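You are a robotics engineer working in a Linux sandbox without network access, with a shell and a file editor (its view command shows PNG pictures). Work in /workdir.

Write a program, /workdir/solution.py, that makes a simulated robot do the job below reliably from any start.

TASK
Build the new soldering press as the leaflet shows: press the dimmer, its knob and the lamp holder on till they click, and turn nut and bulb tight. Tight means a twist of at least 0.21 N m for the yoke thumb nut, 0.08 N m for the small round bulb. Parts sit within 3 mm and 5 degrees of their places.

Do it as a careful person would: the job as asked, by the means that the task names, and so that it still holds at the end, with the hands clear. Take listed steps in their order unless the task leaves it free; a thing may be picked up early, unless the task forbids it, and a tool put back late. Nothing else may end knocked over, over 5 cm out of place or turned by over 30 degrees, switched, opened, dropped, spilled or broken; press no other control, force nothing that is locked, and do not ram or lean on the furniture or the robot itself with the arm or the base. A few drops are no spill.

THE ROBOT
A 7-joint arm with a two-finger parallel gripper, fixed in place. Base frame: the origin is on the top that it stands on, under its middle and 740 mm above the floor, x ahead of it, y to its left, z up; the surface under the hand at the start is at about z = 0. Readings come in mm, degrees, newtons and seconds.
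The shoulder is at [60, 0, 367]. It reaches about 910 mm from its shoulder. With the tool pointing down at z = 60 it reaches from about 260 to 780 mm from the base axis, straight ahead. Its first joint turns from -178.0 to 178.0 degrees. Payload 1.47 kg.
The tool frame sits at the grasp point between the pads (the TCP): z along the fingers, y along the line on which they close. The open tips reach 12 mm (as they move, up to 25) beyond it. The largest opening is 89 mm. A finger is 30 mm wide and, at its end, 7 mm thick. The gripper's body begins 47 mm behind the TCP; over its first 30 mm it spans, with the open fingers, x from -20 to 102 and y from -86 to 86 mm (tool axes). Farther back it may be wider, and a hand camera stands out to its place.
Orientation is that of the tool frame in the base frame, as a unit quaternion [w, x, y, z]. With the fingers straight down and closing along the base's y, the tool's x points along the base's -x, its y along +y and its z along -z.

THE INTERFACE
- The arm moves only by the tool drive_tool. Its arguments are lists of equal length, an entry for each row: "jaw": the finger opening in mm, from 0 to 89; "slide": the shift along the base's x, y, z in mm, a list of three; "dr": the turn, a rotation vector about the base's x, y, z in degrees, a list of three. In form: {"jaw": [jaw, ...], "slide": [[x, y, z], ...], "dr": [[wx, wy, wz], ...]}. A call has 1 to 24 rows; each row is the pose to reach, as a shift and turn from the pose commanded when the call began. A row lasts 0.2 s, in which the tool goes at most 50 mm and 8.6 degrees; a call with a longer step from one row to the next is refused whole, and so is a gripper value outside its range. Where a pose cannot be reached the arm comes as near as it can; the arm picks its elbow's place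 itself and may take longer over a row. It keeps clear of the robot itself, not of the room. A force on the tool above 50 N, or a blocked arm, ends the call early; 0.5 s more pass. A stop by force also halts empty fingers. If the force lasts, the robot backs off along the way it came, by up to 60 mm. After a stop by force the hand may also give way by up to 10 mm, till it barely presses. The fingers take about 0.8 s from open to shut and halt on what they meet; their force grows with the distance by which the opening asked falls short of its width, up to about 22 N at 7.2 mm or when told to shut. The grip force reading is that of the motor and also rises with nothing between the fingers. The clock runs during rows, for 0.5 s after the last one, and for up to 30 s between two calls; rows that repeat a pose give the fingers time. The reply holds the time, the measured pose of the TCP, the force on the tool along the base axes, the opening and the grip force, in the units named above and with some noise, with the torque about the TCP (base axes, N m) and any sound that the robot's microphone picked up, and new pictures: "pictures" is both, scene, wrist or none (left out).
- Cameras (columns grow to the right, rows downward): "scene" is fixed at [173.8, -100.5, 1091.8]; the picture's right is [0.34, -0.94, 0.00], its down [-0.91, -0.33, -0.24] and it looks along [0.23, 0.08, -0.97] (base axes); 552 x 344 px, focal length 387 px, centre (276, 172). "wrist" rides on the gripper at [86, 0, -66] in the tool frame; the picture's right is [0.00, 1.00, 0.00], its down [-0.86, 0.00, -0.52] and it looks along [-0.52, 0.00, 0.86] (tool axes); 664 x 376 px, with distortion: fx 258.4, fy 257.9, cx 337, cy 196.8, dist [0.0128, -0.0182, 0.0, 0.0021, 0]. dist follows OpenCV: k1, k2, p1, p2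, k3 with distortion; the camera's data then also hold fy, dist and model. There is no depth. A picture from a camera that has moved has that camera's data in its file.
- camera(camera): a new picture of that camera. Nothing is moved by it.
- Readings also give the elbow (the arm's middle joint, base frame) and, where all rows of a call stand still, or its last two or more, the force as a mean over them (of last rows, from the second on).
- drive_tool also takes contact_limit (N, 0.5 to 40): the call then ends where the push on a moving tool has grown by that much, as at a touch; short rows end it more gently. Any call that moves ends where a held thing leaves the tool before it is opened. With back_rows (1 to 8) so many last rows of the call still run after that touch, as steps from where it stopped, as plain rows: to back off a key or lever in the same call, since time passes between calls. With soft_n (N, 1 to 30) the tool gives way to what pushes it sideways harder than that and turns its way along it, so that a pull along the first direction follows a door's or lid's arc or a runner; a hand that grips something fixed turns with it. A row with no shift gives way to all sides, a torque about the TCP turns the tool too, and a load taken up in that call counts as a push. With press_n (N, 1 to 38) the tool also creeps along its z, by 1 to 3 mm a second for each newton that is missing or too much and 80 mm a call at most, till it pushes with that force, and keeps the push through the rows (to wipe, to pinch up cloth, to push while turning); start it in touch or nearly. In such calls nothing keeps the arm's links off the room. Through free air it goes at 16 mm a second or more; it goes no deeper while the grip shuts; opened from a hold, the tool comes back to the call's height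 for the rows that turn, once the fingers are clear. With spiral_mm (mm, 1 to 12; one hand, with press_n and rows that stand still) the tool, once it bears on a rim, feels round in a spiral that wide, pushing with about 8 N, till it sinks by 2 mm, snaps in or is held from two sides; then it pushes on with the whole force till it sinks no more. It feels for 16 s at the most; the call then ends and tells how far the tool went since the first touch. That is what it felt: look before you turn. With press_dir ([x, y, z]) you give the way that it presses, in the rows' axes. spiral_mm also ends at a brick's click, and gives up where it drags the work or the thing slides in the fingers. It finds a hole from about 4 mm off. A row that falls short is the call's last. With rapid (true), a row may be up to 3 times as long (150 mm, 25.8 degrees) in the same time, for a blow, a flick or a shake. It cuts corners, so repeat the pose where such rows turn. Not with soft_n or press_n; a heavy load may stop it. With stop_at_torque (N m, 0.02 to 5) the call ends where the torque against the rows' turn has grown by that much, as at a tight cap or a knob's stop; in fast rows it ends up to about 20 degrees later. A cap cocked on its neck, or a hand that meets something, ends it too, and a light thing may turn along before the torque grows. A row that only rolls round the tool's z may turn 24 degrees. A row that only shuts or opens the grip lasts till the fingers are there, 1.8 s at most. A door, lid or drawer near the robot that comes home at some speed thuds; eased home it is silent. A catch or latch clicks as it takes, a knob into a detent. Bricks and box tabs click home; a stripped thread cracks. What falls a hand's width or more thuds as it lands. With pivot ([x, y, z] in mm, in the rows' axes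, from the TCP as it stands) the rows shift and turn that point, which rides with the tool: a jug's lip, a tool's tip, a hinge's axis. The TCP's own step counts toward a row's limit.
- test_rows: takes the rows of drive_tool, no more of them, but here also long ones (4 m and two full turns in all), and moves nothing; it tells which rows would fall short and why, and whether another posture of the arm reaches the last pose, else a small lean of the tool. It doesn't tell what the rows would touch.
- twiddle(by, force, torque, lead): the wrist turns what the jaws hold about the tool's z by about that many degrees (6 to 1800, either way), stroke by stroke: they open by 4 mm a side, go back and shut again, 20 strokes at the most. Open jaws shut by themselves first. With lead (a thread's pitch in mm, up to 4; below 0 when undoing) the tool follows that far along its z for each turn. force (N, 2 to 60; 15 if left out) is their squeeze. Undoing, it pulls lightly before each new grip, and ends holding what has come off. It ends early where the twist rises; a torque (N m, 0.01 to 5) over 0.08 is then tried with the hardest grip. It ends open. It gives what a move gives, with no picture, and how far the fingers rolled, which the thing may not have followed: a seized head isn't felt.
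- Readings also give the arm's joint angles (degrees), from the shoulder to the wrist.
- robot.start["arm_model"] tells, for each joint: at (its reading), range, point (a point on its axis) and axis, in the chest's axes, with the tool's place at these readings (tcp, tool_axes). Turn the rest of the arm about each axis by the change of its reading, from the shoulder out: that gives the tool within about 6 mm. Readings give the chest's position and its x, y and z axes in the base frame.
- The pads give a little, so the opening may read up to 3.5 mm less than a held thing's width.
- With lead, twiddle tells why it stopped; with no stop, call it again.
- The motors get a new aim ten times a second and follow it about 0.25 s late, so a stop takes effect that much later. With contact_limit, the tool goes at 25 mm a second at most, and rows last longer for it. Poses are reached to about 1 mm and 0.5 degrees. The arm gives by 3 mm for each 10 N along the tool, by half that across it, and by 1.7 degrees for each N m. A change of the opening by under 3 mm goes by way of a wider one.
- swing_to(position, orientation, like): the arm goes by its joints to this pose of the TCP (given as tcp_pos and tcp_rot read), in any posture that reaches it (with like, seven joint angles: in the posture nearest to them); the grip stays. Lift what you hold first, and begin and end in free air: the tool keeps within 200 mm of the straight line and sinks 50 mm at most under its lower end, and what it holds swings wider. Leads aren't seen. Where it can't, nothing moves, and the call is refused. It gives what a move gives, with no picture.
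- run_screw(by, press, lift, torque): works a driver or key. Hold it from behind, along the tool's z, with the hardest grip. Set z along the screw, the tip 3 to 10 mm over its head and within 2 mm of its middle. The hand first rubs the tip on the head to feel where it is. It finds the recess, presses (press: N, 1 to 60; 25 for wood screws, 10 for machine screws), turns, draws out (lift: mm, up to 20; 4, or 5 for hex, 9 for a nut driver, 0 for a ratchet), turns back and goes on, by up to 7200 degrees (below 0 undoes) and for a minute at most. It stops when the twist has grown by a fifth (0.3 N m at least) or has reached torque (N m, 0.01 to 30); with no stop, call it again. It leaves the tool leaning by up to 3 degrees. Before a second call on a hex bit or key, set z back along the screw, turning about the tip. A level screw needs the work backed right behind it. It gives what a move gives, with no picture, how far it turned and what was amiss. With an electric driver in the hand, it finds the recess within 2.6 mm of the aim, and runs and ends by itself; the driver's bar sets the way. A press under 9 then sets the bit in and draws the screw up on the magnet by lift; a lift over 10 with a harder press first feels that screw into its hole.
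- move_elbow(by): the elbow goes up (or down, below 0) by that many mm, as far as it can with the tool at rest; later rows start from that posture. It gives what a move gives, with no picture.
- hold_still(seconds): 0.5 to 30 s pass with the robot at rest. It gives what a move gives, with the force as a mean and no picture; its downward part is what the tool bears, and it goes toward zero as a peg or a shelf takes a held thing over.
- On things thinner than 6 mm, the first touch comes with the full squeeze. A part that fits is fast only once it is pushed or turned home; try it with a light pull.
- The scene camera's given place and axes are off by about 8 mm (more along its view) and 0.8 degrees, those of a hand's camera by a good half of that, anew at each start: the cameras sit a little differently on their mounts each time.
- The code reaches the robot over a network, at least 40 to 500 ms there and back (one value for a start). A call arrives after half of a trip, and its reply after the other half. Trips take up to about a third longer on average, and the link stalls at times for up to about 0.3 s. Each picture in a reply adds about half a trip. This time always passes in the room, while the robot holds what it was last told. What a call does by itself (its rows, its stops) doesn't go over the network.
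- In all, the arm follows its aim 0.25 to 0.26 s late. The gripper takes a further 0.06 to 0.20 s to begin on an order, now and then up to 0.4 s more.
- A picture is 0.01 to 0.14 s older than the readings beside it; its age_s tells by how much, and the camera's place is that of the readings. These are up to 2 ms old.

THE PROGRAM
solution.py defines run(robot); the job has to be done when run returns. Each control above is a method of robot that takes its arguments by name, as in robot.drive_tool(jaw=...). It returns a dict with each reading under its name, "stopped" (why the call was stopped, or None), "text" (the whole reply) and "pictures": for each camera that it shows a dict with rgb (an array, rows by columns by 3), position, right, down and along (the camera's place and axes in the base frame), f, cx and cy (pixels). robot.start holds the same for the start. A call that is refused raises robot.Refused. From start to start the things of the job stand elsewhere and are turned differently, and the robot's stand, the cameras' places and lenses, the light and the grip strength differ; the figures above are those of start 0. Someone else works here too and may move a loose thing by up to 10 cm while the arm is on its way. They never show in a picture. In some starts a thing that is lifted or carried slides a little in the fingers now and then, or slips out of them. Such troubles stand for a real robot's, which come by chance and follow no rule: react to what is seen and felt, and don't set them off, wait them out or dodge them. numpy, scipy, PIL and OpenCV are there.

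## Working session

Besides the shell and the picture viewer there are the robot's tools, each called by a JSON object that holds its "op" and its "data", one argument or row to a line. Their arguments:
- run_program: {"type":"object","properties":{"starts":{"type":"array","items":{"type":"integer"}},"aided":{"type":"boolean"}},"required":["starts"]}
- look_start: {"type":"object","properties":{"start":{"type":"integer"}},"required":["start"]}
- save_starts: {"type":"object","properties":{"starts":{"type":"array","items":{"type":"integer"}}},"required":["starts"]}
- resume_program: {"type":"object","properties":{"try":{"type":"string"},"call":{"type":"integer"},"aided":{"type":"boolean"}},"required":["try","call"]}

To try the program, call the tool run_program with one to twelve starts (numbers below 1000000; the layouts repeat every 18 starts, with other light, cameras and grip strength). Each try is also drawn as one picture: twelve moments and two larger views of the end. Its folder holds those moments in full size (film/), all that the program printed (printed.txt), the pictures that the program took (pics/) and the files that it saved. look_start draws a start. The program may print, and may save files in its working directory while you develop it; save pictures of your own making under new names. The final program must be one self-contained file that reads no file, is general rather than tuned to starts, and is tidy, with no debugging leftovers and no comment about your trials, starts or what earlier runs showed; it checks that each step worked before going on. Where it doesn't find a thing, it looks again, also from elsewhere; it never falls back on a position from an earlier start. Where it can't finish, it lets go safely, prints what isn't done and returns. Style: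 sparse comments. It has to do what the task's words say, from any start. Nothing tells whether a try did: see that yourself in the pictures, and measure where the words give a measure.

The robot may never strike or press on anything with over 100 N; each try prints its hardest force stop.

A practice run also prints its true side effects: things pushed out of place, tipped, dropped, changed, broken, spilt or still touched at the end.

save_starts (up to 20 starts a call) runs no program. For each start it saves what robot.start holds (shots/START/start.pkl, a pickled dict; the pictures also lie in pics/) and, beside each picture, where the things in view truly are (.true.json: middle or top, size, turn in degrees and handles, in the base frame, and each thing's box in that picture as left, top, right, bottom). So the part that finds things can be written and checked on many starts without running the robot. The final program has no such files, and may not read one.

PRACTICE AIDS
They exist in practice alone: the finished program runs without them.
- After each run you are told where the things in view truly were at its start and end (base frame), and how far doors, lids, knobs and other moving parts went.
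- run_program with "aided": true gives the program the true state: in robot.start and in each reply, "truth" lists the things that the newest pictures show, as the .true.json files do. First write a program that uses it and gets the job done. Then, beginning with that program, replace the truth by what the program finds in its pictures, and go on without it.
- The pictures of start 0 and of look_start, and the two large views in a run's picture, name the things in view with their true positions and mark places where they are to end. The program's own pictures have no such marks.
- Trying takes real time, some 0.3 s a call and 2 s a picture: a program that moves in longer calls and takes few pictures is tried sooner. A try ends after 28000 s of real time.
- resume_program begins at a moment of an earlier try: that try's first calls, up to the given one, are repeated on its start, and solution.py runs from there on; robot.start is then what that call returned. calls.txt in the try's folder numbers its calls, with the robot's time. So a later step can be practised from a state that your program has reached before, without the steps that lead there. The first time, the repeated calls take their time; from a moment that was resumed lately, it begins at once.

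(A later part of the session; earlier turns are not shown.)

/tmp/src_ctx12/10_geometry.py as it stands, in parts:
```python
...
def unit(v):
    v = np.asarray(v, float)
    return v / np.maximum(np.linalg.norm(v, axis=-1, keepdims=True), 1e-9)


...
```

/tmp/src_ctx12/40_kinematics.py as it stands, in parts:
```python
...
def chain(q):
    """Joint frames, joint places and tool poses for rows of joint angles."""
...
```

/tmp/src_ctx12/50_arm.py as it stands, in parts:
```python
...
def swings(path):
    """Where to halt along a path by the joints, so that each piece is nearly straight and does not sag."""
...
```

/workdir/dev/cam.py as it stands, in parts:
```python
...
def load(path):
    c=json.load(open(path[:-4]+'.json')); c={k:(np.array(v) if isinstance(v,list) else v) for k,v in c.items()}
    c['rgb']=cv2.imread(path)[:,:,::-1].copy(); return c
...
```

```bash
cd /workdir && cat > /tmp/a.py <<'E'
exec(open('/workdir/dev/lib.py').read())
qa=np.array([-44.3, 7.1, -8.9, 151.1, 105.3, -33.3, -107.8]); qs=np.array([-52.4, -1.5, -18.5, 152.7, 53.2, 15.2, -76.2])
for k in np.arange(0,4.1,.25):
    q=qa+k*(qs-qa); t=chain(q)[2][0]; print(k,q.round(0),t[:3,3].round(0),t[:3,2].round(2))
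rows=[]
for d in sorted(glob.glob('/workdir/runs/03[2-8]_*')):
    if not os.path.exists(d+'/log.pkl'): continue
    log=pickle.load(open(d+'/log.pkl','rb')); last=None
    for i,(n,kw,r) in enumerate(log):
        if not isinstance(r,dict):
            if n=='swing_to': print('REFUSED',d[-12:],i,str(r)[:200])
            continue
        if n=='swing_to' and last is not None:
            rows.append((d[-12:],i,np.array(last['joint angles']),np.array(kw['like']),np.array(r['joint angles']),r['t']-last['t'],r['stopped'],r['text']))
        if 'tcp_pos' in r: last=r
pickle.dump(rows,open('/tmp/swings.pkl','wb'))
e=np.array([np.abs(x[3]-x[4]).max() for x in rows]); print(len(rows),np.percentile(e,[50,90,99,99.5,99.9,100]))
for k in np.argsort(-e)[:30]: print(rows[k][:2],rows[k][2].round(0),rows[k][3].round(0),rows[k][4].round(0),round(rows[k][5],1),(rows[k][6] or '')[:20])
E
python /tmp/a.py
```

```text
0.0 [ -44.    7.   -9.  151.  105.  -33. -108.] [  84. -357.  194.] [-0.33 -0.47 -0.82]
0.25 [ -46.    5.  -11.  152.   92.  -21. -100.] [ 116. -392.  186.] [-0.12 -0.51 -0.85]
0.5 [-48.   3. -14. 152.  79.  -9. -92.] [ 148. -408.  182.] [ 0.07 -0.47 -0.88]
0.75 [-50.   1. -16. 152.  66.   3. -84.] [ 173. -406.  178.] [ 0.22 -0.38 -0.9 ]
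1.0 [-52.  -2. -18. 153.  53.  15. -76.] [ 188. -386.  174.] [ 0.31 -0.24 -0.92]
1.25 [-54.  -4. -21. 153.  40.  27. -68.] [ 188. -352.  170.] [ 0.34 -0.06 -0.94]
1.5 [-56.  -6. -23. 154.  27.  39. -60.] [ 170. -309.  166.] [ 0.31  0.13 -0.94]
1.75 [-58.  -8. -26. 154.  14.  52. -53.] [ 136. -260.  167.] [ 0.21  0.32 -0.92]
2.0 [-60. -10. -28. 154.   1.  64. -45.] [  86. -211.  175.] [ 0.07  0.49 -0.87]
2.25 [-63. -12. -30. 155. -12.  76. -37.] [  26. -164.  193.] [-0.09  0.63 -0.77]
2.5 [-65. -14. -33. 155. -25.  88. -29.] [ -39. -122.  224.] [-0.26  0.74 -0.63]
2.75 [-67. -17. -35. 155. -38. 100. -21.] [-102.  -86.  268.] [-0.4   0.81 -0.44]
3.0 [-69. -19. -38. 156. -51. 112. -13.] [-157.  -57.  323.] [-0.49  0.84 -0.21]
3.25 [-71. -21. -40. 156. -64. 124.  -5.] [-197.  -35.  387.] [-0.52  0.85  0.02]
3.5 [-73. -23. -42. 157. -77. 136.   3.] [-219.  -17.  453.] [-0.48  0.84  0.26]
3.75 [-75. -25. -45. 157. -90. 149.  11.] [-221.   -3.  516.] [-0.36  0.81  0.46]
4.0 [ -77.  -27.  -47.  157. -103.  161.   19.] [-203.    9.  569.] [-0.19  0.78  0.6 ]
REFUSED /032_start24 6 it found no way there; nothing moved
REFUSED /033_start33 362 it found no way there; nothing moved
REFUSED /034_start48 560 it found no way there; nothing moved
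REFUSED /034_start48 825 it found no way there; nothing moved
REFUSED /034_start50 330 it found no way there; nothing moved
REFUSED /034_start50 434 it found no way there; nothing moved
REFUSED /034_start50 867 it found no way there; nothing moved
REFUSED /034_start51 101 it found no way there; nothing moved
REFUSED /034_start52 305 it found no way there; nothing moved
REFUSED /037_start51 17 it found no way there; nothing moved
REFUSED 038_start101 189 it found no way there; nothing moved
REFUSED 038_start101 224 it found no way there; nothing moved
REFUSED 038_start101 261 it found no way there; nothing moved
REFUSED 038_start101 1174 it found no way there; nothing moved
REFUSED 038_start110 270 it found no way there; nothing moved
REFUSED 038_start112 6 it found no way there; nothing moved
8023 [ 1.17  3.72 13.84 16.71 23.92 70.33]
('038_start112', 615) [ -44.    7.   -9.  151.  105.  -33. -108.] [-96.  -3.  -0. 145.   0.  38.  -6.] [-52.  -2. -18. 153.  53.  15. -76.] 2.1 the force on the too
('038_start110', 597) [-42.  -5.   4. 161.  51.  78. -85.] [ 19.   1.   0. 136.   7.  72.  10.] [-14.   1.  33. 136.   7.  72.  10.] 2.7 
('038_start114', 79) [-17.  27. -68. 144.  13.  72. -12.] [  52.   93. -134.  153.   30.   69.  -28.] [  77.   71. -144.  155.   -3.   61.    1.] 2.6 
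('/033_start30', 848) [ -8.  -4.  -2. 138.  63.  11. -68.] [-59.   1.   0. 114.  48.  87. -49.] [-31.   1. -28. 114.  48.  87. -49.] 2.3 
('038_start106', 715) [ -30.   -1.    0.  125.   -4.   54. -117.] [-82.   1.  -0. 133.  56.  73. -67.] [-55.   1. -27. 133.  56.  74. -67.] 2.2 
('/032_start27', 116) [  4.  -2.   9. 144.  60.  -4. -30.] [ 44.  -1.  -0. 164. 108. -65. -75.] [ 17.  -1.  27. 164. 108. -64. -75.] 2.2 
('/034_start53', 97) [ 24.   4.   3. 142.  69. -20. -36.] [-21.  -0.   1. 135.   6.  27.  -6.] [  5.  -0. -26. 134.   6.  26.  -6.] 2.2 
('038_start105', 742) [ -31.    0.    2.  124.   -0.   56. -119.] [-81.   1.  -0. 133.  57.  72. -67.] [-55.   2. -25. 133.  57.  73. -67.] 2.2 
('/033_start35', 204) [ 24.   4.   3. 141.  70. -20. -37.] [-21.  -0.   1. 134.   6.  27.  -7.] [  3.  -0. -23. 135.   6.  26.  -6.] 2.2 
('/033_start33', 60) [ -20.    3.   -1.  148.    0.   29. -104.] [-68.   1.   0. 134.  60.  54. -65.] [-44.   1. -23. 134.  60.  54. -66.] 2.4 
('038_start108', 3) [-94. -25.  40.  58.  25. 139. 143.] [  0. -27.   8.  87. -21. 100.  45.] [ 24. -27.  -4.  86. -31. 104.  52.] 3.1 
('038_start107', 100) [ 24.   4.   3. 142.  69. -20. -36.] [-21.  -0.   1. 134.   6.  27.  -6.] [  2.  -0. -23. 134.   6.  27.  -6.] 2.1 
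('/032_start26', 131) [ 25.  -0.  -0. 121.  -0.  60.  73.] [ 68.   1.   0. 119.   0.  60.  68.] [ 46.   1.  22. 119.  -0.  60.  68.] 1.6 
('/034_start48', 78) [-28.  12.  10. 151. -60. -48.  49.] [ 13.   2.   0. 124.   0.  54.  27.] [ -9.   2.  22. 124.  -0.  54.  27.] 3.0 
('/033_start30', 639) [-10.  -5.   6. 143.  -6.  59.  60.] [ 25.  -0.  -0. 140. -52.  66.  60.] [  4.  -1.  22. 140. -52.  65.  60.] 1.8 
('038_start106', 876) [-24.   1.  -1. 123. -12.  57. -78.] [-61.   0.  -1. 142. -59.  -1.  -7.] [-40.   0. -21. 142. -57.  -1.  -9.] 2.5 
('/034_start48', 776) [ -8.  -5.   4. 143.  -6.  59.  60.] [ 26.  -0.  -0. 141. -52.  65.  60.] [  5.  -0.  20. 140. -52.  66.  60.] 1.9 
('/034_start52', 423) [-26.  -2. -11. 144.  -1.  38. 106.] [ -37.   -2.   -0.  144.   -0.   38. -165.] [ -18.   -2.  -19.  144.   -1.   38. -165.] 6.5 
('/034_start47', 79) [ -19.   14.    4.  161.   51.   57. -110.] [ 56.  -2.  -0. 167.  18.  24.  29.] [ 38.  -2.  18. 167.  20.  24.  27.] 3.7 
('038_start110', 735) [ -2.  -7.  -0. 133.   0.  55.  20.] [ 30.   2.  -0. 127. -45.  74.  49.] [ 12.   2.  18. 127. -46.  74.  50.] 2.1 
('038_start115', 191) [ 36.  -1. -10. 132.  48.   6. -18.] [  6.  -0.  -0. 117.  -0.  63.  51.] [ 24.  -0. -18. 117.  -0.  63.  51.] 2.4 
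('/032_start77', 636) [-31.  -6.   8. 140. -40.   4.  67.] [ -2.  -1.   0. 117.   0.  65. 129.] [-20.  -1.  18. 117.   0.  65. 129.] 2.3 
('/033_start35', 27) [-36.  -4.   1. 134.  34.  58. -39.] [  1.   0.  -1. 143.  69.   2. -59.] [-17.   0.  18. 143.  70.   2. -59.] 1.9 
('/034_start53', 29) [-35.  -4.   1. 134.  34.  58. -39.] [  1.   0.  -1. 143.  69.   2. -59.] [-17.   0.  18. 142.  70.   2. -60.] 2.1 
('038_start107', 27) [-36.  -4.   1. 134.  34.  58. -38.] [  1.   0.  -0. 142.  69.   2. -59.] [-17.   0.  18. 142.  69.   2. -59.] 2.0 
('038_start105', 587) [-41.   0.   6. 132.  -4.  64.  56.] [ -9.   2.  -1. 131. -53.  67.  53.] [-27.   2.  17. 131. -54.  68.  53.] 2.2 
('/034_start52', 966) [ -33.    1.    2.  122.    0.   57. -122.] [-68.  -1.   0. 136.  64.  65. -62.] [-50.  -1. -18. 136.  64.  64. -62.] 2.6 
('/033_start30', 27) [-35.  -4.   1. 134.  34.  58. -39.] [  1.   0.  -1. 143.  69.   2. -59.] [-16.   0.  18. 142.  70.   2. -60.] 2.0 
('038_start113', 626) [-30.  -6.   6. 140. -38.   5.  65.] [ -2.  -1.   0. 117.   0.  65. 129.] [-20.  -1.  18. 117.   0.  65. 129.] 2.9 
('/033_start30', 156) [ 16.  -8.   2. 128. -29.  83.  38.] [-21.   2.  -2. 121.  -9.  37.   8.] [ -3.   3. -20. 120.  -7.  38.   6.] 1.8 
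```

```bash
cd /workdir && cat > /tmp/a.py <<'E'
exec(open('/workdir/dev/lib.py').read())
rows=pickle.load(open('/tmp/swings.pkl','rb'))
d=np.array([np.abs(x[4]-x[2]).max() for x in rows]); t=np.array([x[5] for x in rows])
for lo in range(0,300,20):
    k=(d>=lo)&(d<lo+20)
    if k.any(): print(lo,k.sum(),np.percentile(t[k],[0,10,50,90,99,100]).round(1))
A=np.polyfit(d,t,1); res=t-np.polyval(A,d); print(A)
def info(qa,qb):
    Q=np.linspace(qa,qb,30); p=chain(Q)[2][:,:3,3]
    u=unit(p[-1]-p[0]); s=np.clip((p-p[0])@u,0,np.linalg.norm(p[-1]-p[0])); 
    return 'len %.0f bulge %.0f sag %.0f'%(np.linalg.norm(p[-1]-p[0]),np.linalg.norm(p-p[0]-s[:,None]*u,axis=1).max(),min(p[0,2],p[-1,2])-p[:,2].min())
for k in np.argsort(-res)[:25]: print(rows[k][:2],rows[k][2].round(0),rows[k][4].round(0),round(rows[k][5],1),round(res[k],1),info(rows[k][2],rows[k][4]))
print()
for d in sorted(glob.glob('/workdir/runs/03[2-8]_*')):
    if not os.path.exists(d+'/log.pkl'): continue
    log=pickle.load(open(d+'/log.pkl','rb')); last=None
    for i,(n,kw,r) in enumerate(log):
        if not isinstance(r,dict):
            if n=='swing_to': print('REFUSED',d[-12:],i,np.round(last['joint angles']),np.round(kw['like']),info(last['joint angles'],kw['like']))
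            continue
        if 'tcp_pos' in r: last=r
print(info([-44.3, 7.1, -8.9, 151.1, 105.3, -33.3, -107.8],[-95.9,  -3.4,  -0. , 145.2,   0. ,  38.2,  -5.9]))
E
python /tmp/a.py
```

```text
0 2326 [0.7 1.  1.1 1.3 1.5 2.3]
20 1348 [ 1.2  1.5  1.9  2.8 10.9 32.2]
40 2151 [ 1.4  1.8  2.1  3.  10.4 33. ]
60 1178 [ 1.9  2.1  2.4  3.3 26.4 33.4]
80 407 [ 2.3  2.5  2.8  3.7  9.8 26.7]
100 167 [2.7 2.9 3.2 3.8 4.8 8.4]
120 90 [3.2 3.3 3.5 4.4 6.3 6.7]
140 96 [3.5 3.7 4.  4.3 4.7 5.6]
160 95 [3.8 4.1 4.4 5.  5.5 5.7]
180 67 [4.3 4.4 4.7 5.2 5.6 5.9]
200 30 [4.7 4.8 5.  5.2 5.3 5.3]
220 23 [5.1 5.2 5.5 5.6 5.6 5.6]
240 21 [5.6 5.6 5.7 6.  6.2 6.2]
260 24 [5.9 6.  6.3 6.5 6.5 6.5]
[0.02 1.29]
('/034_start51', 741) [-14.  -4.   8. 124.  -7.  53.  10.] [-40.  42.  13.  95.  22.  14. -23.] 32.9 30.6 len 345 bulge 56 sag 0
('038_start105', 24) [-12. -52.  -1. 168.  -1.  33.   1.] [ -8.  21.  -6. 131. -60.  39.  66.] 33.4 30.5 len 261 bulge 17 sag 0
('038_start107', 23) [-36. -22.   0. 144.  -4.  40.   5.] [-36.  15.   4. 137.  46.  39. -54.] 33.0 30.4 len 241 bulge 9 sag 0
('038_start113', 23) [-48. -14.  -2. 136.   6.  38.  -7.] [-40.  18.   3. 131.  36.  40. -43.] 32.2 30.1 len 258 bulge 15 sag 0
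('038_start106', 24) [-12. -54.  -1. 168.  -1.  34.   0.] [ -7.  21.  -7. 131. -60.  39.  66.] 33.0 30.1 len 267 bulge 20 sag 0
('038_start101', 22) [ 48. -35.  -0. 159.   0.  25.  -0.] [ 43.  26.  -6. 118. -29.  43.  34.] 32.7 30.1 len 268 bulge 24 sag 0
('/034_start51', 724) [-12. -53.  -0. 168.  -1.  33.   1.] [  9.  10.   1. 118. -58.  37.  57.] 32.6 30.0 len 278 bulge 37 sag 0
('/034_start48', 525) [-37. -24.   0. 144.  -4.  41.   5.] [  8. -36.  -2. 169.   9.  40. -14.] 32.2 29.9 len 331 bulge 39 sag 0
('038_start115', 22) [ 47. -36.  -0. 160.   0.  25.   0.] [ 43.  26.  -6. 118. -30.  43.  35.] 32.5 29.9 len 267 bulge 25 sag 0
('038_start112', 27) [-94. -37.  -1. 160.  -2.  26.   1.] [-80.  17.   2. 130.  20.  39. -24.] 32.2 29.7 len 258 bulge 21 sag 0
('038_start109', 24) [ 38. -50.   1. 167.   1.  32.  -0.] [ 38.  22.  -6. 126. -39.  41.  45.] 32.5 29.7 len 268 bulge 26 sag 0
('038_start114', 25) [-94. -54.  -0. 168.  -1.  34.   0.] [-78.  10.   0. 140.  25.  37. -31.] 32.3 29.6 len 254 bulge 23 sag 0
('038_start110', 23) [-33. -11.  -0. 131.  -5.  53.   7.] [-23.   5.   5. 149.  23.  27.   7.] 31.5 29.6 len 245 bulge 23 sag 0
('038_start111', 23) [-37. -14.  -1. 136.  -5.  39.   6.] [-38.  21.   5. 128.  40.  40. -47.] 31.9 29.5 len 242 bulge 9 sag 0
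('038_start108', 24) [-31. -21.  -2. 140.  -6.  54.   8.] [-19.   4.   2. 149.  29.  35. -37.] 31.7 29.4 len 248 bulge 21 sag 0
('/037_start51', 25) [-11. -52.  -1. 167.  -1.  33.   0.] [ -6.  21.  -8. 131. -59.  39.  66.] 32.0 29.1 len 265 bulge 18 sag 0
('/037_start33', 24) [-12. -52.  -1. 167.  -1.  33.   0.] [ -8.  21.  -6. 131. -60.  39.  66.] 31.8 28.9 len 263 bulge 17 sag 0
('/037_start25', 22) [ 45. -37.   1. 160.   0.  26.  -0.] [ 42.  26.  -5. 118. -30.  43.  35.] 29.2 26.5 len 264 bulge 25 sag 0
('/034_start51', 182) [-66. -51.  68. 169. -45.   4.  68.] [-46.  12.   0. 115.  19.  62.  24.] 28.5 25.8 len 188 bulge 93 sag 0
('/032_start22', 23) [-94. -36.  -1. 160.  -2.  26.   1.] [-83.  17.   4. 130.  19.  39. -24.] 26.5 24.1 len 256 bulge 21 sag 0
('/034_start52', 24) [-12. -52.  -0. 167.  -1.  34.   1.] [ -8.  21.  -6. 131. -60.  40.  66.] 26.6 23.7 len 263 bulge 18 sag 0
('/032_start26', 23) [ 86. -68.   1. 159.   1.  58.  -1.] [ 83.  14.   0. 141. -60.  40.  69.] 26.7 23.7 len 338 bulge 48 sag 0
('/036_start51', 24) [-11. -51.  -1. 167.  -1.  33.   1.] [ -8.  21.  -6. 131. -60.  39.  66.] 26.3 23.5 len 263 bulge 17 sag 0
('/034_start51', 24) [-12. -51.  -1. 167.  -1.  33.   0.] [ -7.  21.  -7. 131. -59.  39.  66.] 26.1 23.3 len 263 bulge 17 sag 0
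('/036_start25', 22) [ 46. -37.  -0. 160.   1.  26.  -1.] [ 42.  26.  -5. 118. -30.  43.  35.] 25.7 23.0 len 264 bulge 25 sag 0

REFUSED /032_start24 6 [-60. -21.  -1. 118.  -1.  64.   1.] [-90. -55.  -1. 134.   3.  95.  -6.] len 271 bulge 32 sag 0
REFUSED /033_start33 362 [-174.   36.  101.  144.  -48.   29.  146.] [ -3.  12.  -7. 133.   2.  56. 119.] len 411 bulge 97 sag 56
REFUSED /034_start48 560 [ -32.  -16.   30.  147. -140.  -40.   96.] [-37.  -9.   9. 141. -61.   9.  -7.] len 392 bulge 111 sag 0
REFUSED /034_start48 825 [-42.  -4.  -5. 115.  18.  97. -66.] [ -91.  -56.   -3.  162.   25.   98. -113.] len 200 bulge 43 sag 0
REFUSED /034_start50 330 [-67.  45.   8.  82.  39.  73. -46.] [ -85.  -60.   -4.  161.   23.   96. -122.] len 459 bulge 114 sag 0
REFUSED /034_start50 434 [-67.  45.   8.  82.  39.  73. -46.] [ -85.  -60.   -4.  161.   23.   96. -122.] len 459 bulge 114 sag 0
REFUSED /034_start50 867 [-17. -27.   1. 147.  12.  64.  67.] [ -56.   38.    6.   93.   55.  107. -138.] len 202 bulge 31 sag 1
REFUSED /034_start51 101 [-63. -16.  -6. 158.  84.  46. -90.] [-87. -42.  -7. 170.  36.  63. -99.] len 163 bulge 14 sag 0
REFUSED /034_start52 305 [ -9.  30.  -5.  88. -20.  80.  20.] [-80. -39.   7. 168.  -3.  32.   7.] len 441 bulge 74 sag 0
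REFUSED /037_start51 17 [-78. -14.   0. 143.  -1.  20.   1.] [-88. -72.  -6. 170.  16.  66. -32.] len 248 bulge 41 sag 0
REFUSED 038_start101 189 [  1.  11.  11. 161. -86. -47.  10.] [ 41.  20.  -1. 131. -49.  20.  -4.] len 201 bulge 19 sag 3
REFUSED 038_start101 224 [  35.   47.    6.  102.   27.   74. -158.] [ 29.  28.  10. 135.  62.  41.  27.] len 24 bulge 16 sag 0
REFUSED 038_start101 261 [ 93.  43. -10. 111. -38.  75. 155.] [ 32.  47.  -1.  87.  -6.  75. -10.] len 272 bulge 16 sag 11
REFUSED 038_start101 1174 [  37.    3.    7.  143.   46.   44. -127.] [ 39.  25.  -3.  96. -28.  73. 123.] len 304 bulge 20 sag 0
REFUSED 038_start110 270 [ -88.   35.   10.  119.   38.   64. -152.] [-37.  39.   5. 106.  25.  68.  26.] len 280 bulge 23 sag 1
REFUSED 038_start112 6 [-59.  -8.   4.  92. -22.  74.  50.] [-89. -58.  -0. 120.   1.  99.  -1.] len 340 bulge 53 sag 0
len 68 bulge 111 sag 0
```

```bash
cd /workdir && cat > /tmp/a.py <<'E'
exec(open('/workdir/dev/lib.py').read())
def info(qa,qb):
    Q=np.linspace(qa,qb,30); p=chain(Q)[2][:,:3,3]
    u=unit(p[-1]-p[0]); s=np.clip((p-p[0])@u,0,np.linalg.norm(p[-1]-p[0])); 
    return 'len %.0f bulge %.0f sag %.0f'%(np.linalg.norm(p[-1]-p[0]),np.linalg.norm(p-p[0]-s[:,None]*u,axis=1).max(),min(p[0,2],p[-1,2])-p[:,2].min())
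out=[]
for d in sorted(glob.glob('/workdir/runs/03[0-8]_*')):
    if not os.path.exists(d+'/log.pkl'): continue
    log=pickle.load(open(d+'/log.pkl','rb')); rows=[]
    for i,(n,kw,r) in enumerate(log):
        if n=='swing_to' and isinstance(r,dict) and i>1 and isinstance(log[i-1][2],dict):
            pn,pk,pr=log[i-1]
            if pn=='swing_to' or (pn=='drive_tool' and pk['slide'][-1][2]>10 and 'contact_limit' not in pk and abs(pk['slide'][-1][2]-pk['slide'][0][2]*len(pk['slide']))<1e9):
                qa,qb=np.array(pr['joint angles']),np.array(r['joint angles'])
                rows.append((d[-12:],i,qa,qb,r['t']-pr['t'],np.abs(qb-qa).max(),pn))
    if len(rows)<10: continue
    res=np.array([x[4]-x[5]/50 for x in rows]); base=np.percentile(res,20)
    out+=[x+(e-base,) for x,e in zip(rows,res)]
e=np.array([x[-1] for x in out]); print(len(e),np.percentile(e,[1,10,50,90,95,99]).round(2))
for k in np.argsort(-e)[:60]:
    x=out[k]; print(x[:2],x[2].round(0),x[3].round(0),round(x[4],1),round(x[-1],1),x[6][:5],info(x[2],x[3]))
E
python /tmp/a.py
```

```text
6034 [-0.09 -0.02  0.05  0.19  0.31  0.83]
('/030_start31', 2) [  59.  -10.    7.  112.    1.   78. -114.] [ 13. -13.  -4. 136.  34.  39. -68.] 3.0 1.1 drive len 396 bulge 54 sag 0
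('/034_start52', 104) [ -2.  -7.   4. 139. -60.  55.  65.] [-36.   8.  -5. 121. -38.  33.  70.] 2.9 1.0 drive len 280 bulge 22 sag 9
('/034_start48', 869) [-52. -27.   0. 161.  -0.  56.  -2.] [ -48.   45.    8.   89.   48.  108. -143.] 4.7 1.0 drive len 308 bulge 8 sag 0
('/034_start50', 1010) [ 16. -23.   4. 154. -74.  59.  66.] [-32.  23.  -3.  94. -10.  42.   7.] 3.2 1.0 drive len 389 bulge 43 sag 6
('/034_start53', 427) [-44.  20.   3. 103.  31.  77. -34.] [ -6.  -7.  -0. 136.  37.  62. -48.] 2.5 1.0 drive len 302 bulge 31 sag 0
('/030_start28', 731) [ 38.  24. -42. 147.  39.  31.  -8.] [-20.  -0.  -9. 142.  44.  48. -50.] 3.0 0.9 swing len 164 bulge 20 sag 0
('/033_start34', 441) [ 92.  76. -51. 149.  12.  19.  51.] [ 74.  45. -53. 162.  37.  -5.  48.] 2.3 0.9 drive len 32 bulge 8 sag 4
('038_start101', 655) [  35.   31.   -5.   96.  -12.    4. -146.] [ 31.  15.  -2.  96. -10.  72. -73.] 3.3 0.9 drive len 224 bulge 23 sag 16
('038_start106', 107) [ -4.  -7.   5. 139. -60.  54.  64.] [-37.  11.  -5. 117. -37.  34.  70.] 2.6 0.9 drive len 306 bulge 26 sag 8
('/034_start48', 89) [ -7.  -0.  20. 122.  -0.  58.  27.] [-16. -11.  -0. 134.  -0.  58.  29.] 2.2 0.9 drive len 224 bulge 16 sag 0
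('/033_start29', 753) [ 41.  18.  -4. 136.   3. -18.  -2.] [ 22.  31.   6. 108.  19.  19. -17.] 2.5 0.9 drive len 106 bulge 2 sag 0
('/033_start30', 723) [ 11. -13.   5. 143. -49.  57.  53.] [-23.  -4.  -2. 131. -22.  47.  23.] 2.4 0.9 drive len 213 bulge 11 sag 5
('/031_start59', 36) [-79.  52.  48. 112.   2.  27. -34.] [-20.  44.  11.  76.  32.  38. -26.] 2.8 0.9 swing len 316 bulge 43 sag 1
('038_start115', 679) [  8.  -5.  -6. 137.  60.  49. -57.] [ 34.  -6.   1. 134.  30.  44. -31.] 2.4 0.9 drive len 206 bulge 9 sag 4
('/033_start32', 801) [  0.  -8.   0. 138.   1.  80.   1.] [-37.  19.   3. 102.  24.  78.  47.] 2.6 0.9 drive len 273 bulge 34 sag 0
('/034_start52', 560) [-30.  39.  -2.  81.   5.  71. -11.] [ 16.  46. -11.  71. -48.  70.  38.] 3.1 0.9 swing len 299 bulge 20 sag 0
('038_start105', 730) [ -39.   32.    2.   76.   -1.   72. -121.] [ -32.   -2.    2.  122.    0.   60. -120.] 2.9 0.9 drive len 184 bulge 14 sag 0
('/034_start50', 1105) [-46.  12.   1. 116.  28.  74. -34.] [-20. -14.  -2. 143.  47.  62. -58.] 2.4 0.9 drive len 225 bulge 18 sag 0
('/033_start34', 180) [ -4.  -6.   6. 139. -60.  55.  65.] [-38.  10.  -5. 118. -37.  34.  69.] 2.3 0.9 drive len 304 bulge 25 sag 9
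('038_start115', 569) [ -4.  23.   5. 110.  33.  51. -42.] [ 27.  38.   6.  89.  16.  28. -14.] 2.4 0.9 swing len 317 bulge 29 sag 0
('/034_start47', 731) [114.  59. -61. 127.  24.  -6.   6.] [ 75.  50. -29. 111.  17.   4.  -4.] 2.7 0.9 drive len 121 bulge 12 sag 0
('/033_start34', 261) [-69. -25.  32. 156. -24.   5.  36.] [-74.  -0.   1. 144.  -1.   5.   1.] 2.3 0.9 swing len 311 bulge 32 sag 0
('/033_start30', 473) [ 17. -26.   2. 126.   1.  80. 100.] [-13.  -3.  -1. 105.  -0.  79.  91.] 2.3 0.9 drive len 260 bulge 23 sag 0
('/030_start21', 454) [ 13. -27.   0. 127.   0.  80.  88.] [-11.   5.  -6.  95.   0.  80.  88.] 2.6 0.9 drive len 270 bulge 26 sag 0
('/034_start50', 994) [-12.  24.  -1.  89.   1.  67.  21.] [-16.   4.  -6. 117.   0.  59.  23.] 2.4 0.9 drive len 136 bulge 7 sag 0
('038_start105', 55) [-15.   4.   0. 161.  -1.  15. -91.] [ -29.   22.   -1.  131.    2.   27. -122.] 2.6 0.9 drive len 181 bulge 12 sag 0
('/032_start26', 751) [ 64.   2.   5. 127. -22.  52.  31.] [100.  26.  -2.  97. -43.  88.  62.] 2.3 0.9 swing len 151 bulge 11 sag 1
('/030_start18', 936) [-39.  24.  12. 136.  40.  23. -44.] [-51.  29.  10. 126.  67.  50. -74.] 2.3 0.9 swing len 53 bulge 3 sag 0
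('/034_start52', 844) [-100.   32.   36.  128.   11.   39.  -28.] [-61.  14.   2. 112.  38.  62. -43.] 2.8 0.9 swing len 216 bulge 19 sag 0
('/034_start47', 1028) [  5.  10.  -3. 110.   1.  61.  87.] [ 10.  10.   3. 109.  -0.  61.  72.] 2.2 0.9 drive len 100 bulge 2 sag 0
('038_start109', 18) [-30. -12.  -0. 114.   0.  47.  -0.] [ -5. -61.   1. 138.  -3.  84.   5.] 2.6 0.9 drive len 330 bulge 42 sag 0
('038_start101', 632) [-14.  14.  -4. 114.  35.  82. -55.] [  6.  40.  11.  83.  50.  45. -41.] 2.5 0.9 drive len 361 bulge 34 sag 9
('038_start109', 93) [ 22.  -3.   1. 169.  -2.  34.  -0.] [ 24.  32.  -0. 110.  -8.  56. -16.] 2.8 0.9 drive len 282 bulge 7 sag 0
('038_start111', 433) [ 49. -20.   7. 149. -44.  64.  58.] [ 22.   1.  -3. 119. -10.  71.  44.] 2.3 0.9 drive len 145 bulge 2 sag 0
('038_start115', 661) [  14.   30.    3.   78.   -2.   72. -115.] [  24.    4.    4.  115.   -0.   62. -107.] 2.5 0.9 drive len 174 bulge 13 sag 0
('/034_start52', 919) [ 11. -25.   5. 167. -81.  65. 145.] [-27.  23.  -7. 104. -33.  34.  66.] 3.6 0.9 drive len 342 bulge 50 sag 11
('/034_start52', 1147) [-47.  17.   0.  99.   0.  63. -77.] [ -8. -12.  -0. 134.   0.  57. -38.] 2.8 0.9 drive len 348 bulge 39 sag 0
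('/034_start52', 1115) [-30.  16.  -3. 113. -26.  43.  24.] [ -9.  31.  -7.  91. -51.  72.  47.] 2.6 0.8 swing len 87 bulge 10 sag 1
('/034_start51', 780) [-22.  52.  -7.  55.  -1.  52.   3.] [ 12.  58. -36.  83.   3.  28.   7.] 2.4 0.8 drive len 173 bulge 14 sag 0
('/030_start31', 588) [-12.  22.   6. 113.  32.  46. -42.] [ 15.  32.  10. 100.  22.  20. -20.] 2.4 0.8 swing len 282 bulge 23 sag 0
('/030_start25', 582) [42. 49. -2. 82. -6. 28.  6.] [15. 48. 26. 97. 20.  9.  9.] 2.1 0.8 drive len 31 bulge 14 sag 13
('/033_start29', 1172) [ 34.  48.  -1.  61. -14.  74.  12.] [  0.  62.  10.  34.  26.  84. -23.] 2.5 0.8 swing len 190 bulge 18 sag 2
('038_start115', 161) [  -2.    4.    1.  117.   -0.   59. -107.] [ 30.  18.   2.  98.  -1.  64. -88.] 2.4 0.8 drive len 306 bulge 25 sag 0
('038_start110', 607) [-12.  -9.  31. 138.  11.  80.   7.] [-12.  20.   0.  99.   2.  90.   3.] 2.4 0.8 drive len 267 bulge 38 sag 0
('038_start113', 656) [ -6.  17.  -4. 129. -30.  14.  28.] [-21.  31.   1. 104.   4.  43.  -5.] 2.4 0.8 drive len 106 bulge 6 sag 0
('/032_start22', 173) [-48. -18.   3. 157. -43.  51.  23.] [-64.   3. -13. 136. -32.  34.  68.] 2.7 0.8 drive len 192 bulge 20 sag 2
('/034_start50', 1062) [ -9.   0.  -6. 120.  -1.  60. -27.] [-44.  24.   2.  97.  39.  93. -40.] 2.6 0.8 drive len 62 bulge 24 sag 20
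('038_start112', 391) [ 14. -32.   7. 160. -47.  65.  66.] [-15.   2.  -2. 120. -17.  74.  54.] 2.4 0.8 drive len 150 bulge 10 sag 0
('/032_start19', 439) [ -8.  34.   8.  85.  44.  56. -35.] [17. 36.  0. 81.  2. 58. -2.] 2.4 0.8 drive len 124 bulge 6 sag 0
('/033_start29', 119) [-41.  24.   4. 110.  41.  73. -57.] [  9.  36.   1.  82.  -1.  80. -28.] 2.7 0.8 drive len 271 bulge 12 sag 9
('/034_start48', 715) [ -24.  -28.   13.  145.   12.   70. -152.] [-50.  19.   2. 123.  70.  92.  36.] 5.5 0.8 drive len 177 bulge 40 sag 10
('/032_start24', 442) [ 23. -29.   6. 156. -44.  68.  63.] [-11.  -4.  -2. 125. -13.  72.  49.] 2.6 0.8 drive len 147 bulge 5 sag 0
('038_start105', 178) [-62.  13.  -1. 105.   1.  62. 102.] [-25.  12.  -1. 107.   1.  61.  49.] 3.0 0.8 drive len 334 bulge 27 sag 0
('/030_start31', 351) [  16.   11.   -1.  147.    1.   22. -142.] [  17.   10.   -2.  148.    1.   22. -134.] 2.0 0.8 swing len 1 bulge 0 sag 0
('/033_start30', 169) [-21.  46.  -1.  85.  -9.  67.  10.] [-61.  54.   9.  69.  40.  74. -42.] 2.7 0.8 swing len 208 bulge 14 sag 1
('/030_start18', 994) [ -6. -30.  -2. 146.  -1.  64. -51.] [-43.   1.  -3. 122.  34.  84. -49.] 2.4 0.8 drive len 133 bulge 5 sag 5
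('/032_start77', 164) [ -4.  -9.   1. 136. -22.  65.  -3.] [-35.  20.  -5. 107. -13.  31.  11.] 2.3 0.8 drive len 345 bulge 45 sag 1
('/033_start34', 767) [ 50.  51. -38. 152.  39. -19. -10.] [ 86.  76. -71. 148.  22.  13.  16.] 2.3 0.8 swing len 148 bulge 20 sag 0
('/030_start21', 834) [-46.  31.   4.  78.  30.  90. -32.] [-14.  43.  -0.  62.  -4. 101.  -1.] 2.6 0.8 drive len 142 bulge 8 sag 0
('/034_start52', 1035) [-61.  19.  -1. 114.   0.  48.  58.] [-46.  13.  -1. 113.   0.  54.  52.] 2.3 0.8 drive len 149 bulge 5 sag 0
```

```bash
cd /workdir && cat > /tmp/a.py <<'E'
exec(open('/workdir/dev/lib.py').read())
rows=pickle.load(open('/tmp/swings.pkl','rb'))
out=[]
for x in rows:
    Q=np.linspace(x[2],x[3],15); p=chain(Q)[2][:,:3,3]
    b=np.linalg.norm(p-np.linspace(p[0],p[-1],15),axis=1).max()
    out.append((b,np.linalg.norm(p[-1]-p[0]),np.abs(x[3]-x[2])[[4,6]].min(), x[2][5]*x[3][5]<0, p[:,2].min()))
out=np.array(out); print(np.percentile(out[:,0],[50,75,90,95,99,100]).round())
for lim in (40,50,60,80,100): print(lim,(out[:,0]>lim).sum())
for k in np.argsort(-out[:,0]/(out[:,1]+100))[:25]:
    x=rows[k]; print(x[:2],x[2].round(0),x[3].round(0),out[k].round(),round(x[5]-np.abs(x[3]-x[2]).max()/50,1))
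E
python /tmp/a.py
```

```text
[ 16.  31.  47.  61.  93. 147.]
40 1182
50 660
60 415
80 169
100 53
('/033_start30', 79) [  2. -30.   9. 159.  15.  32. -14.] [-29.  -1.  -1. 168. -69. -54.  47.] [103.  29.  61.   1. 272.] 1.0
('038_start109', 595) [ 46.  58.  -3. 107.  51. -45. -50.] [ 42.  50. -13.  87. -32.  32.  87.] [110.  42.  83.   1.  80.] 1.0
('/032_start19', 552) [ 46.  58.  -2. 107.  50. -45. -50.] [ 42.  51. -12.  87. -32.  32.  86.] [110.  43.  82.   1.  80.] 0.8
('/032_start19', 683) [ 31. -13.   1. 157.   4.  28.  -4.] [  -9.    1.    2.  158. -104.  -33.  109.] [101.  35. 108.   1. 195.] 0.9
('038_start114', 816) [-80.  26.   1. 127.  16.  20. -17.] [-108.   60.   -7.  126.  -72.  -74.    5.] [122.  65.  22.   1.  65.] 1.2
('038_start109', 713) [ 32. -13.  -0. 157.   2.  28.  -2.] [  -9.    1.    2.  158. -105.  -33.  110.] [100.  36. 107.   1. 195.] 1.2
('/033_start30', 84) [-26.  12.   8. 151. -60. -48.  49.] [ 13.   2.   0. 124.   0.  54.  27.] [112.  53.  23.   1. 248.] 0.9
('/034_start48', 78) [-28.  12.  10. 151. -60. -48.  49.] [ 13.   2.   0. 124.   0.  54.  27.] [113.  54.  22.   1. 245.] 1.0
('/032_start24', 771) [-80.  26.   2. 127.  16.  20. -16.] [-107.   60.   -7.  126.  -72.  -74.    5.] [121.  66.  21.   1.  66.] 2.4
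('038_start112', 615) [ -44.    7.   -9.  151.  105.  -33. -108.] [-96.  -3.  -0. 145.   0.  38.  -6.] [119.  68. 102.   1. 194.] -0.0
('/032_start22', 609) [ -44.    7.   -9.  152.  103.  -33. -106.] [-96.  -3.   0. 145.  -0.  38.  -6.] [117.  66. 100.   1. 194.] 1.4
('/033_start30', 226) [-49.  46.   7. 121. -74. -42.  61.] [-14.  39.   0.  98.   0.  43.   1.] [111.  67.  60.   1.  90.] 0.8
('/034_start48', 198) [-64.  49.  22. 122. -75. -32.  54.] [-14.  39.   0.  98.   0.  43.  46.] [106.  65.   8.   1.  68.] 0.9
('/033_start29', 824) [ 50.  38. -10. 112. -25.   8.  25.] [  52.   62.    6.  104.   61.  -63. -131.] [105.  67.  86.   1. 112.] 0.8
('/033_start30', 770) [-89.  10.  19. 161. -89. -29.  89.] [ -29.   -1.    0.  151.    0.   30. -119.] [ 86.  42.  89.   1. 141.] 0.8
('038_start111', 732) [-39.  20.   4. 138.  41.  16. -42.] [-58.  40.   4. 158. -33. -56. -75.] [92. 51. 33.  1. 55.] 1.2
('/034_start48', 73) [ 15. -15.  -3. 147.   5.  29.  -4.] [-29.  -1.  -1. 168. -70. -54.  48.] [ 99.  69.  52.   1. 269.] 1.0
('/032_start77', 630) [ -3. -12.   2. 140.   1.  33.  -1.] [-45.  -2.  -1. 167. -76. -58.  -8.] [112.  92.   7.   1. 287.] 0.8
('/033_start30', 992) [-23.   3.   7. 120.  18.  63. -19.] [ 44. -49. -67. 168.  36.  -6. -46.] [ 97.  66.  18.   1. 264.] 1.5
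('038_start113', 620) [ -3. -12.   2. 140.   1.  33.  -1.] [-45.  -2.  -1. 167. -76. -58.  -8.] [112.  93.   7.   1. 288.] 1.0
('/033_start33', 548) [ 13.  22.  -1. 157.  88. -40.  -1.] [-37.   4.   0. 145.  -0.  31. -75.] [103.  78.  74.   1. 116.] 0.8
('/033_start33', 491) [ 15.  22.  -3. 156.  89. -39.  -3.] [-37.   4.  -0. 145.   0.  31. 100.] [102.  77.  89.   1. 116.] 0.8
('/033_start33', 463) [ 15.  22.  -3. 157.  88. -39.  -2.] [-37.   4.   0. 145.  -0.  31. 100.] [102.  77.  88.   1. 117.] 0.7
('038_start113', 800) [-31.  54.  -1.  76.  -0.  43.   1.] [-55.  63.   2. 100. -60. -44.  58.] [96. 70. 58.  1. 58.] 1.6
('/032_start77', 787) [-31.  55.  -1.  74.  -1.  44.   1.] [-55.  63.   2. 100. -60. -43.  59.] [97. 74. 57.  1. 59.] 1.4
```

View /workdir/runs/038_start112/film.png

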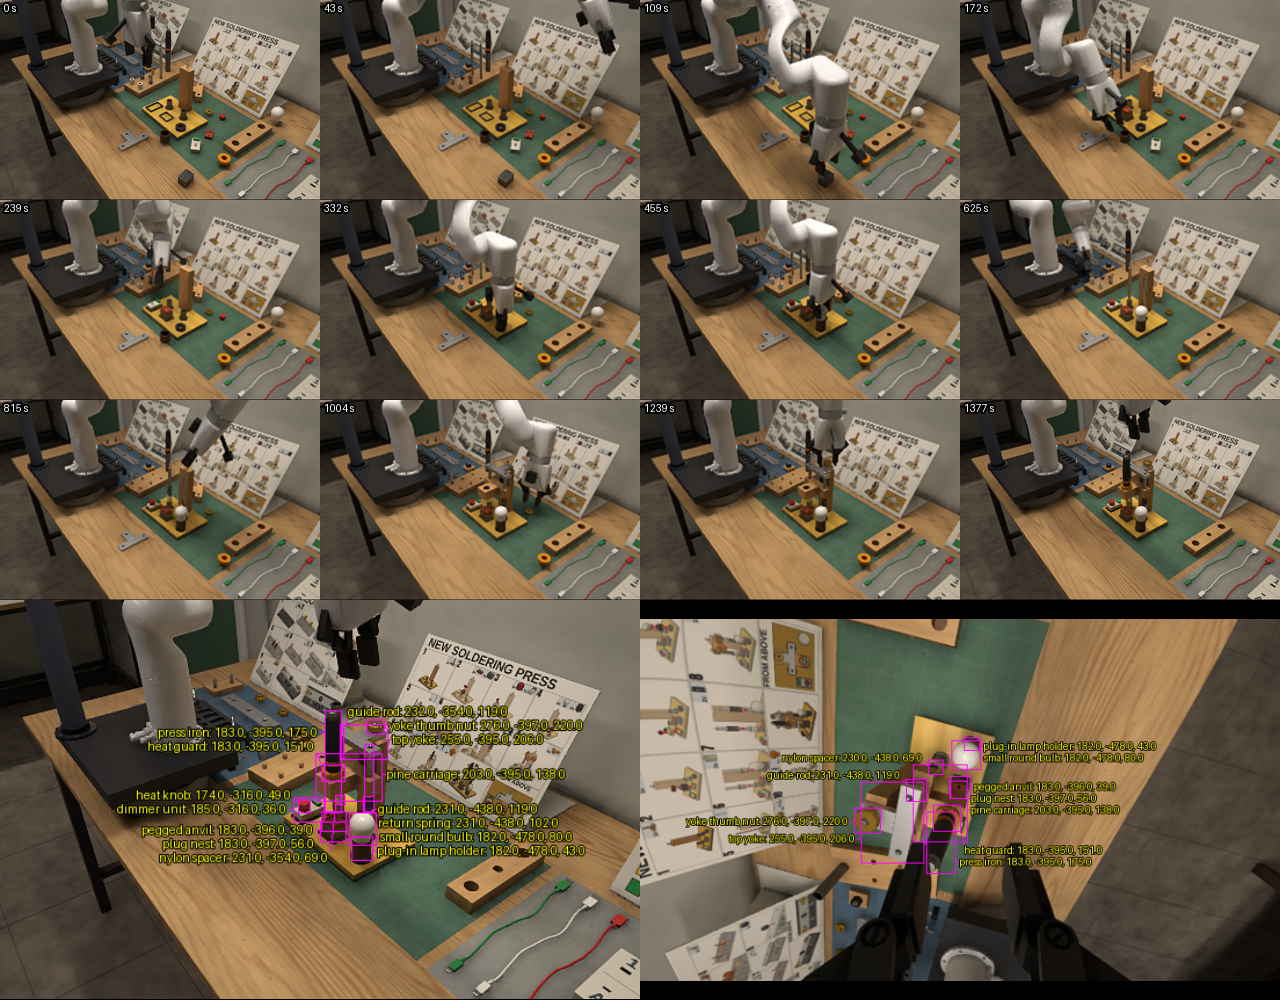

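```bash
cd /workdir && cat > /tmp/a.py <<'E'
exec(open('/workdir/dev/lib.py').read())
out=[]
for d in sorted(glob.glob('/workdir/runs/03[0-8]_*')):
    if not os.path.exists(d+'/log.pkl'): continue
    log=pickle.load(open(d+'/log.pkl','rb')); rows=[]
    for i,(n,kw,r) in enumerate(log):
        if n=='swing_to' and isinstance(r,dict) and i>1 and isinstance(log[i-1][2],dict):
            pn,pk,pr=log[i-1]
            if pn=='swing_to' or (pn=='drive_tool' and pk['slide'][-1][2]>10 and 'contact_limit' not in pk):
                qa,qb=np.array(pr['joint angles']),np.array(r['joint angles'])
                Q=np.linspace(qa,qb,15); p=chain(Q)[2][:,:3,3]
                b=np.linalg.norm(p-np.linspace(p[0],p[-1],15),axis=1).max()
                rows.append((d[-12:],i,qa,qb,r['t']-pr['t'],np.abs(qb-qa).max(),b,np.linalg.norm(np.diff(p,axis=0),axis=1).sum()))
    if len(rows)<10: continue
    res=np.array([x[4]-x[5]/50 for x in rows]); base=np.percentile(res,20)
    out+=[x+(e-base,) for x,e in zip(rows,res)]
e=np.array([x[-1] for x in out]); b=np.array([x[6] for x in out])
for lo,hi in ((0,20),(20,40),(40,60),(60,80),(80,100),(100,110),(110,200)):
    k=(b>=lo)&(b<hi); print(lo,k.sum(),np.percentile(e[k],[50,90,97]).round(2),(e[k]>.35).mean().round(3))
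for k in np.argsort(-b)[:40]:
    x=out[k]; print(x[:2],x[2].round(0),x[3].round(0),round(x[6]),round(x[-1],1))
E
python /tmp/a.py
```

```text
0 3595 [0.05 0.14 0.43] 0.032
20 1551 [0.05 0.23 0.79] 0.066
40 554 [0.04 0.24 0.75] 0.06
60 200 [0.04 0.26 0.78] 0.08
80 85 [0.07 0.41 0.8 ] 0.118
100 24 [0.05 0.23 0.76] 0.083
110 24 [0.06 0.39 0.75] 0.125
('/030_start18', 797) [ 20.  10.   1. 136.  33. -20. -24.] [-60. -75.  96. 163.  19. -19.  29.] 226 0.7
('/030_start18', 844) [-102.   12.   31.  140. -117.  -48.   96.] [-91.  20.  45. 157. -22.  41.  44.] 148 0.2
('038_start108', 646) [-104.   12.   34.  140. -117.  -47.   96.] [-91.  20.  45. 157. -22.  40.  44.] 148 0.1
('038_start115', 414) [ 47.  30.  -0. 128.  35. -44. -36.] [  31.   59.    1.   40.   -5.   72. -156.] 124 0.1
('038_start110', 236) [  3.  71. -12.  54. -18.  31.  83.] [-37.  18.  -7. 140. -54.  35. 139.] 119 0.0
('038_start112', 11) [-91. -43.   0.  92.   2. 112.  -2.] [-10.  -7.   4.  75. -21.  87.  17.] 119 0.8
('/033_start35', 1132) [-41. -10.  -6. 108.  31.  69.  26.] [ 13. -66.  10. 135. -11. 106.  61.] 119 0.1
('/033_start35', 1013) [-41. -10.  -6. 108.  31.  69.  26.] [ 13. -67.  10. 135. -11. 106.  61.] 119 -0.0
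('/033_start35', 894) [-42. -10.  -6. 108.  31.  70.  26.] [ 13. -66.  10. 135. -11. 106.  61.] 119 0.1
('/030_start20', 195) [  3.  71. -12.  55. -19.  31.  84.] [-37.  18.  -7. 140. -53.  35. 139.] 118 0.2
('/033_start35', 775) [-41. -10.  -6. 108.  31.  69.  26.] [ 13. -66.  10. 135. -11. 106.  61.] 118 -0.0
('/032_start77', 552) [-169.   93.  134.  160.  -31.   60.   28.] [-86.  26.  62. 149.  -8.  78. -14.] 117 0.0
('/032_start22', 609) [ -44.    7.   -9.  152.  103.  -33. -106.] [-96.  -3.  -1. 145.   0.  38.  -6.] 116 0.5
('038_start106', 240) [-42.  66.   4.  40.  16. 104. -50.] [-72.  -9.  -8. 162.   9.   7.  -9.] 116 -0.1
('038_start114', 299) [-27.  33.  -3. 134.  64. -47. -55.] [-100.   30.   -5.  141.  -76.  -55.   51.] 116 -0.0
('/033_start29', 409) [-68.  18.  48. 162. -40.  46. -16.] [-153.   67.   94.  157.  -40.   40.  -58.] 115 -0.0
('/030_start28', 390) [ -5.  34.  -3. 124.  40. -43. -40.] [-26.  58.  -1.  45.   1.  67.  -4.] 114 0.1
('/032_start77', 630) [ -3. -12.   2. 140.   1.  33.  -1.] [-39.  -2.  -6. 167. -76. -57.  -8.] 112 -0.0
('038_start113', 620) [ -3. -12.   2. 140.   1.  33.  -1.] [-38.  -2.  -7. 167. -75. -57.  -8.] 111 0.1
('/033_start30', 226) [-49.  46.   7. 121. -74. -42.  61.] [-14.  39.  -0.  98.   0.  43.   1.] 111 -0.0
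('/033_start33', 663) [ -6.  31.  -4. 129.  35. -45. -34.] [-26.  54.  -2.  50.  -2.  66.  19.] 111 0.0
('/034_start47', 530) [ 53.  33.  -4. 127.  36. -45. -34.] [32. 57. -1. 47. -0. 66.  6.] 111 0.1
('/034_start51', 532) [ -6.  31.  -5. 129.  37. -44. -36.] [-26.  54.  -2.  51.  -1.  65.  19.] 111 0.7
('/033_start30', 84) [-26.  12.   8. 151. -60. -48.  49.] [  4.   2.   9. 124.  -0.  54.  27.] 110 0.0
('/034_start48', 78) [-28.  12.  10. 151. -60. -48.  49.] [ -9.   2.  22. 124.  -0.  54.  27.] 110 0.1
('/033_start29', 610) [ 53.  33.  -5. 126.  35. -45. -34.] [32. 56.  0. 48. -1. 66.  7.] 110 0.0
('/033_start30', 815) [-136.   56.  114.  120.  -26.   48.   20.] [-78.  11.  53. 118.  -8.  68.  47.] 110 0.0
('038_start114', 13) [  1. -60.  18. 130. -13.  96.  64.] [-48. -10.  -2. 105.  -0.  54.   0.] 110 0.7
('038_start105', 431) [ -8.  31.  -3. 129.  36. -45. -35.] [-26.  54.  -3.  51.  -1.  65.  19.] 108 -0.0
('/034_start52', 839) [-79.  15.  55. 138. -25.  55.  27.] [-159.   59.  111.  136.  -25.   46.   12.] 107 0.0
('/034_start48', 198) [-64.  49.  22. 122. -75. -32.  54.] [-14.  39.  -0.  98.   0.  43.  46.] 106 -0.0
('/034_start52', 870) [-80.  16.  56. 137. -25.  55.  27.] [-158.   60.  111.  136.  -25.   46.   12.] 105 0.2
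('/030_start20', 105) [ 46.  -8.  -4. 156. 114. -58. -87.] [ 95.  17. -89. 134.   9.  16.  -2.] 103 -0.0
('/030_start18', 382) [-66.  19.  49. 122.  -4.  57.  55.] [-125.   59.  105.  127.  -13.   32.  -52.] 103 0.2
('/034_start48', 820) [-69.   6. -11. 137.  39.  88. -96.] [ -3.  53.   2.  52.  10. 106. -19.] 103 0.8
('/033_start30', 79) [  2. -30.   9. 159.  15.  32. -14.] [-27.  -1.  -3. 168. -69. -54.  47.] 102 0.2
('/033_start29', 824) [ 50.  38. -10. 112. -25.   8.  25.] [  54.   62.    4.  104.   61.  -62. -130.] 102 -0.1
('038_start114', 597) [-82.   2.  -2. 122.  25.  66.   2.] [  9. -44.   5. 161. -21.  74.  69.] 102 -0.0
('/033_start33', 491) [ 15.  22.  -3. 156.  89. -39.  -3.] [-34.   4.  -3. 145.   0.  31. 100.] 102 0.1
('038_start110', 101) [ 47.  -7.  -5. 156. 113. -58. -87.] [ 96.  17. -89. 134.  10.  16.  -4.] 102 0.1
```

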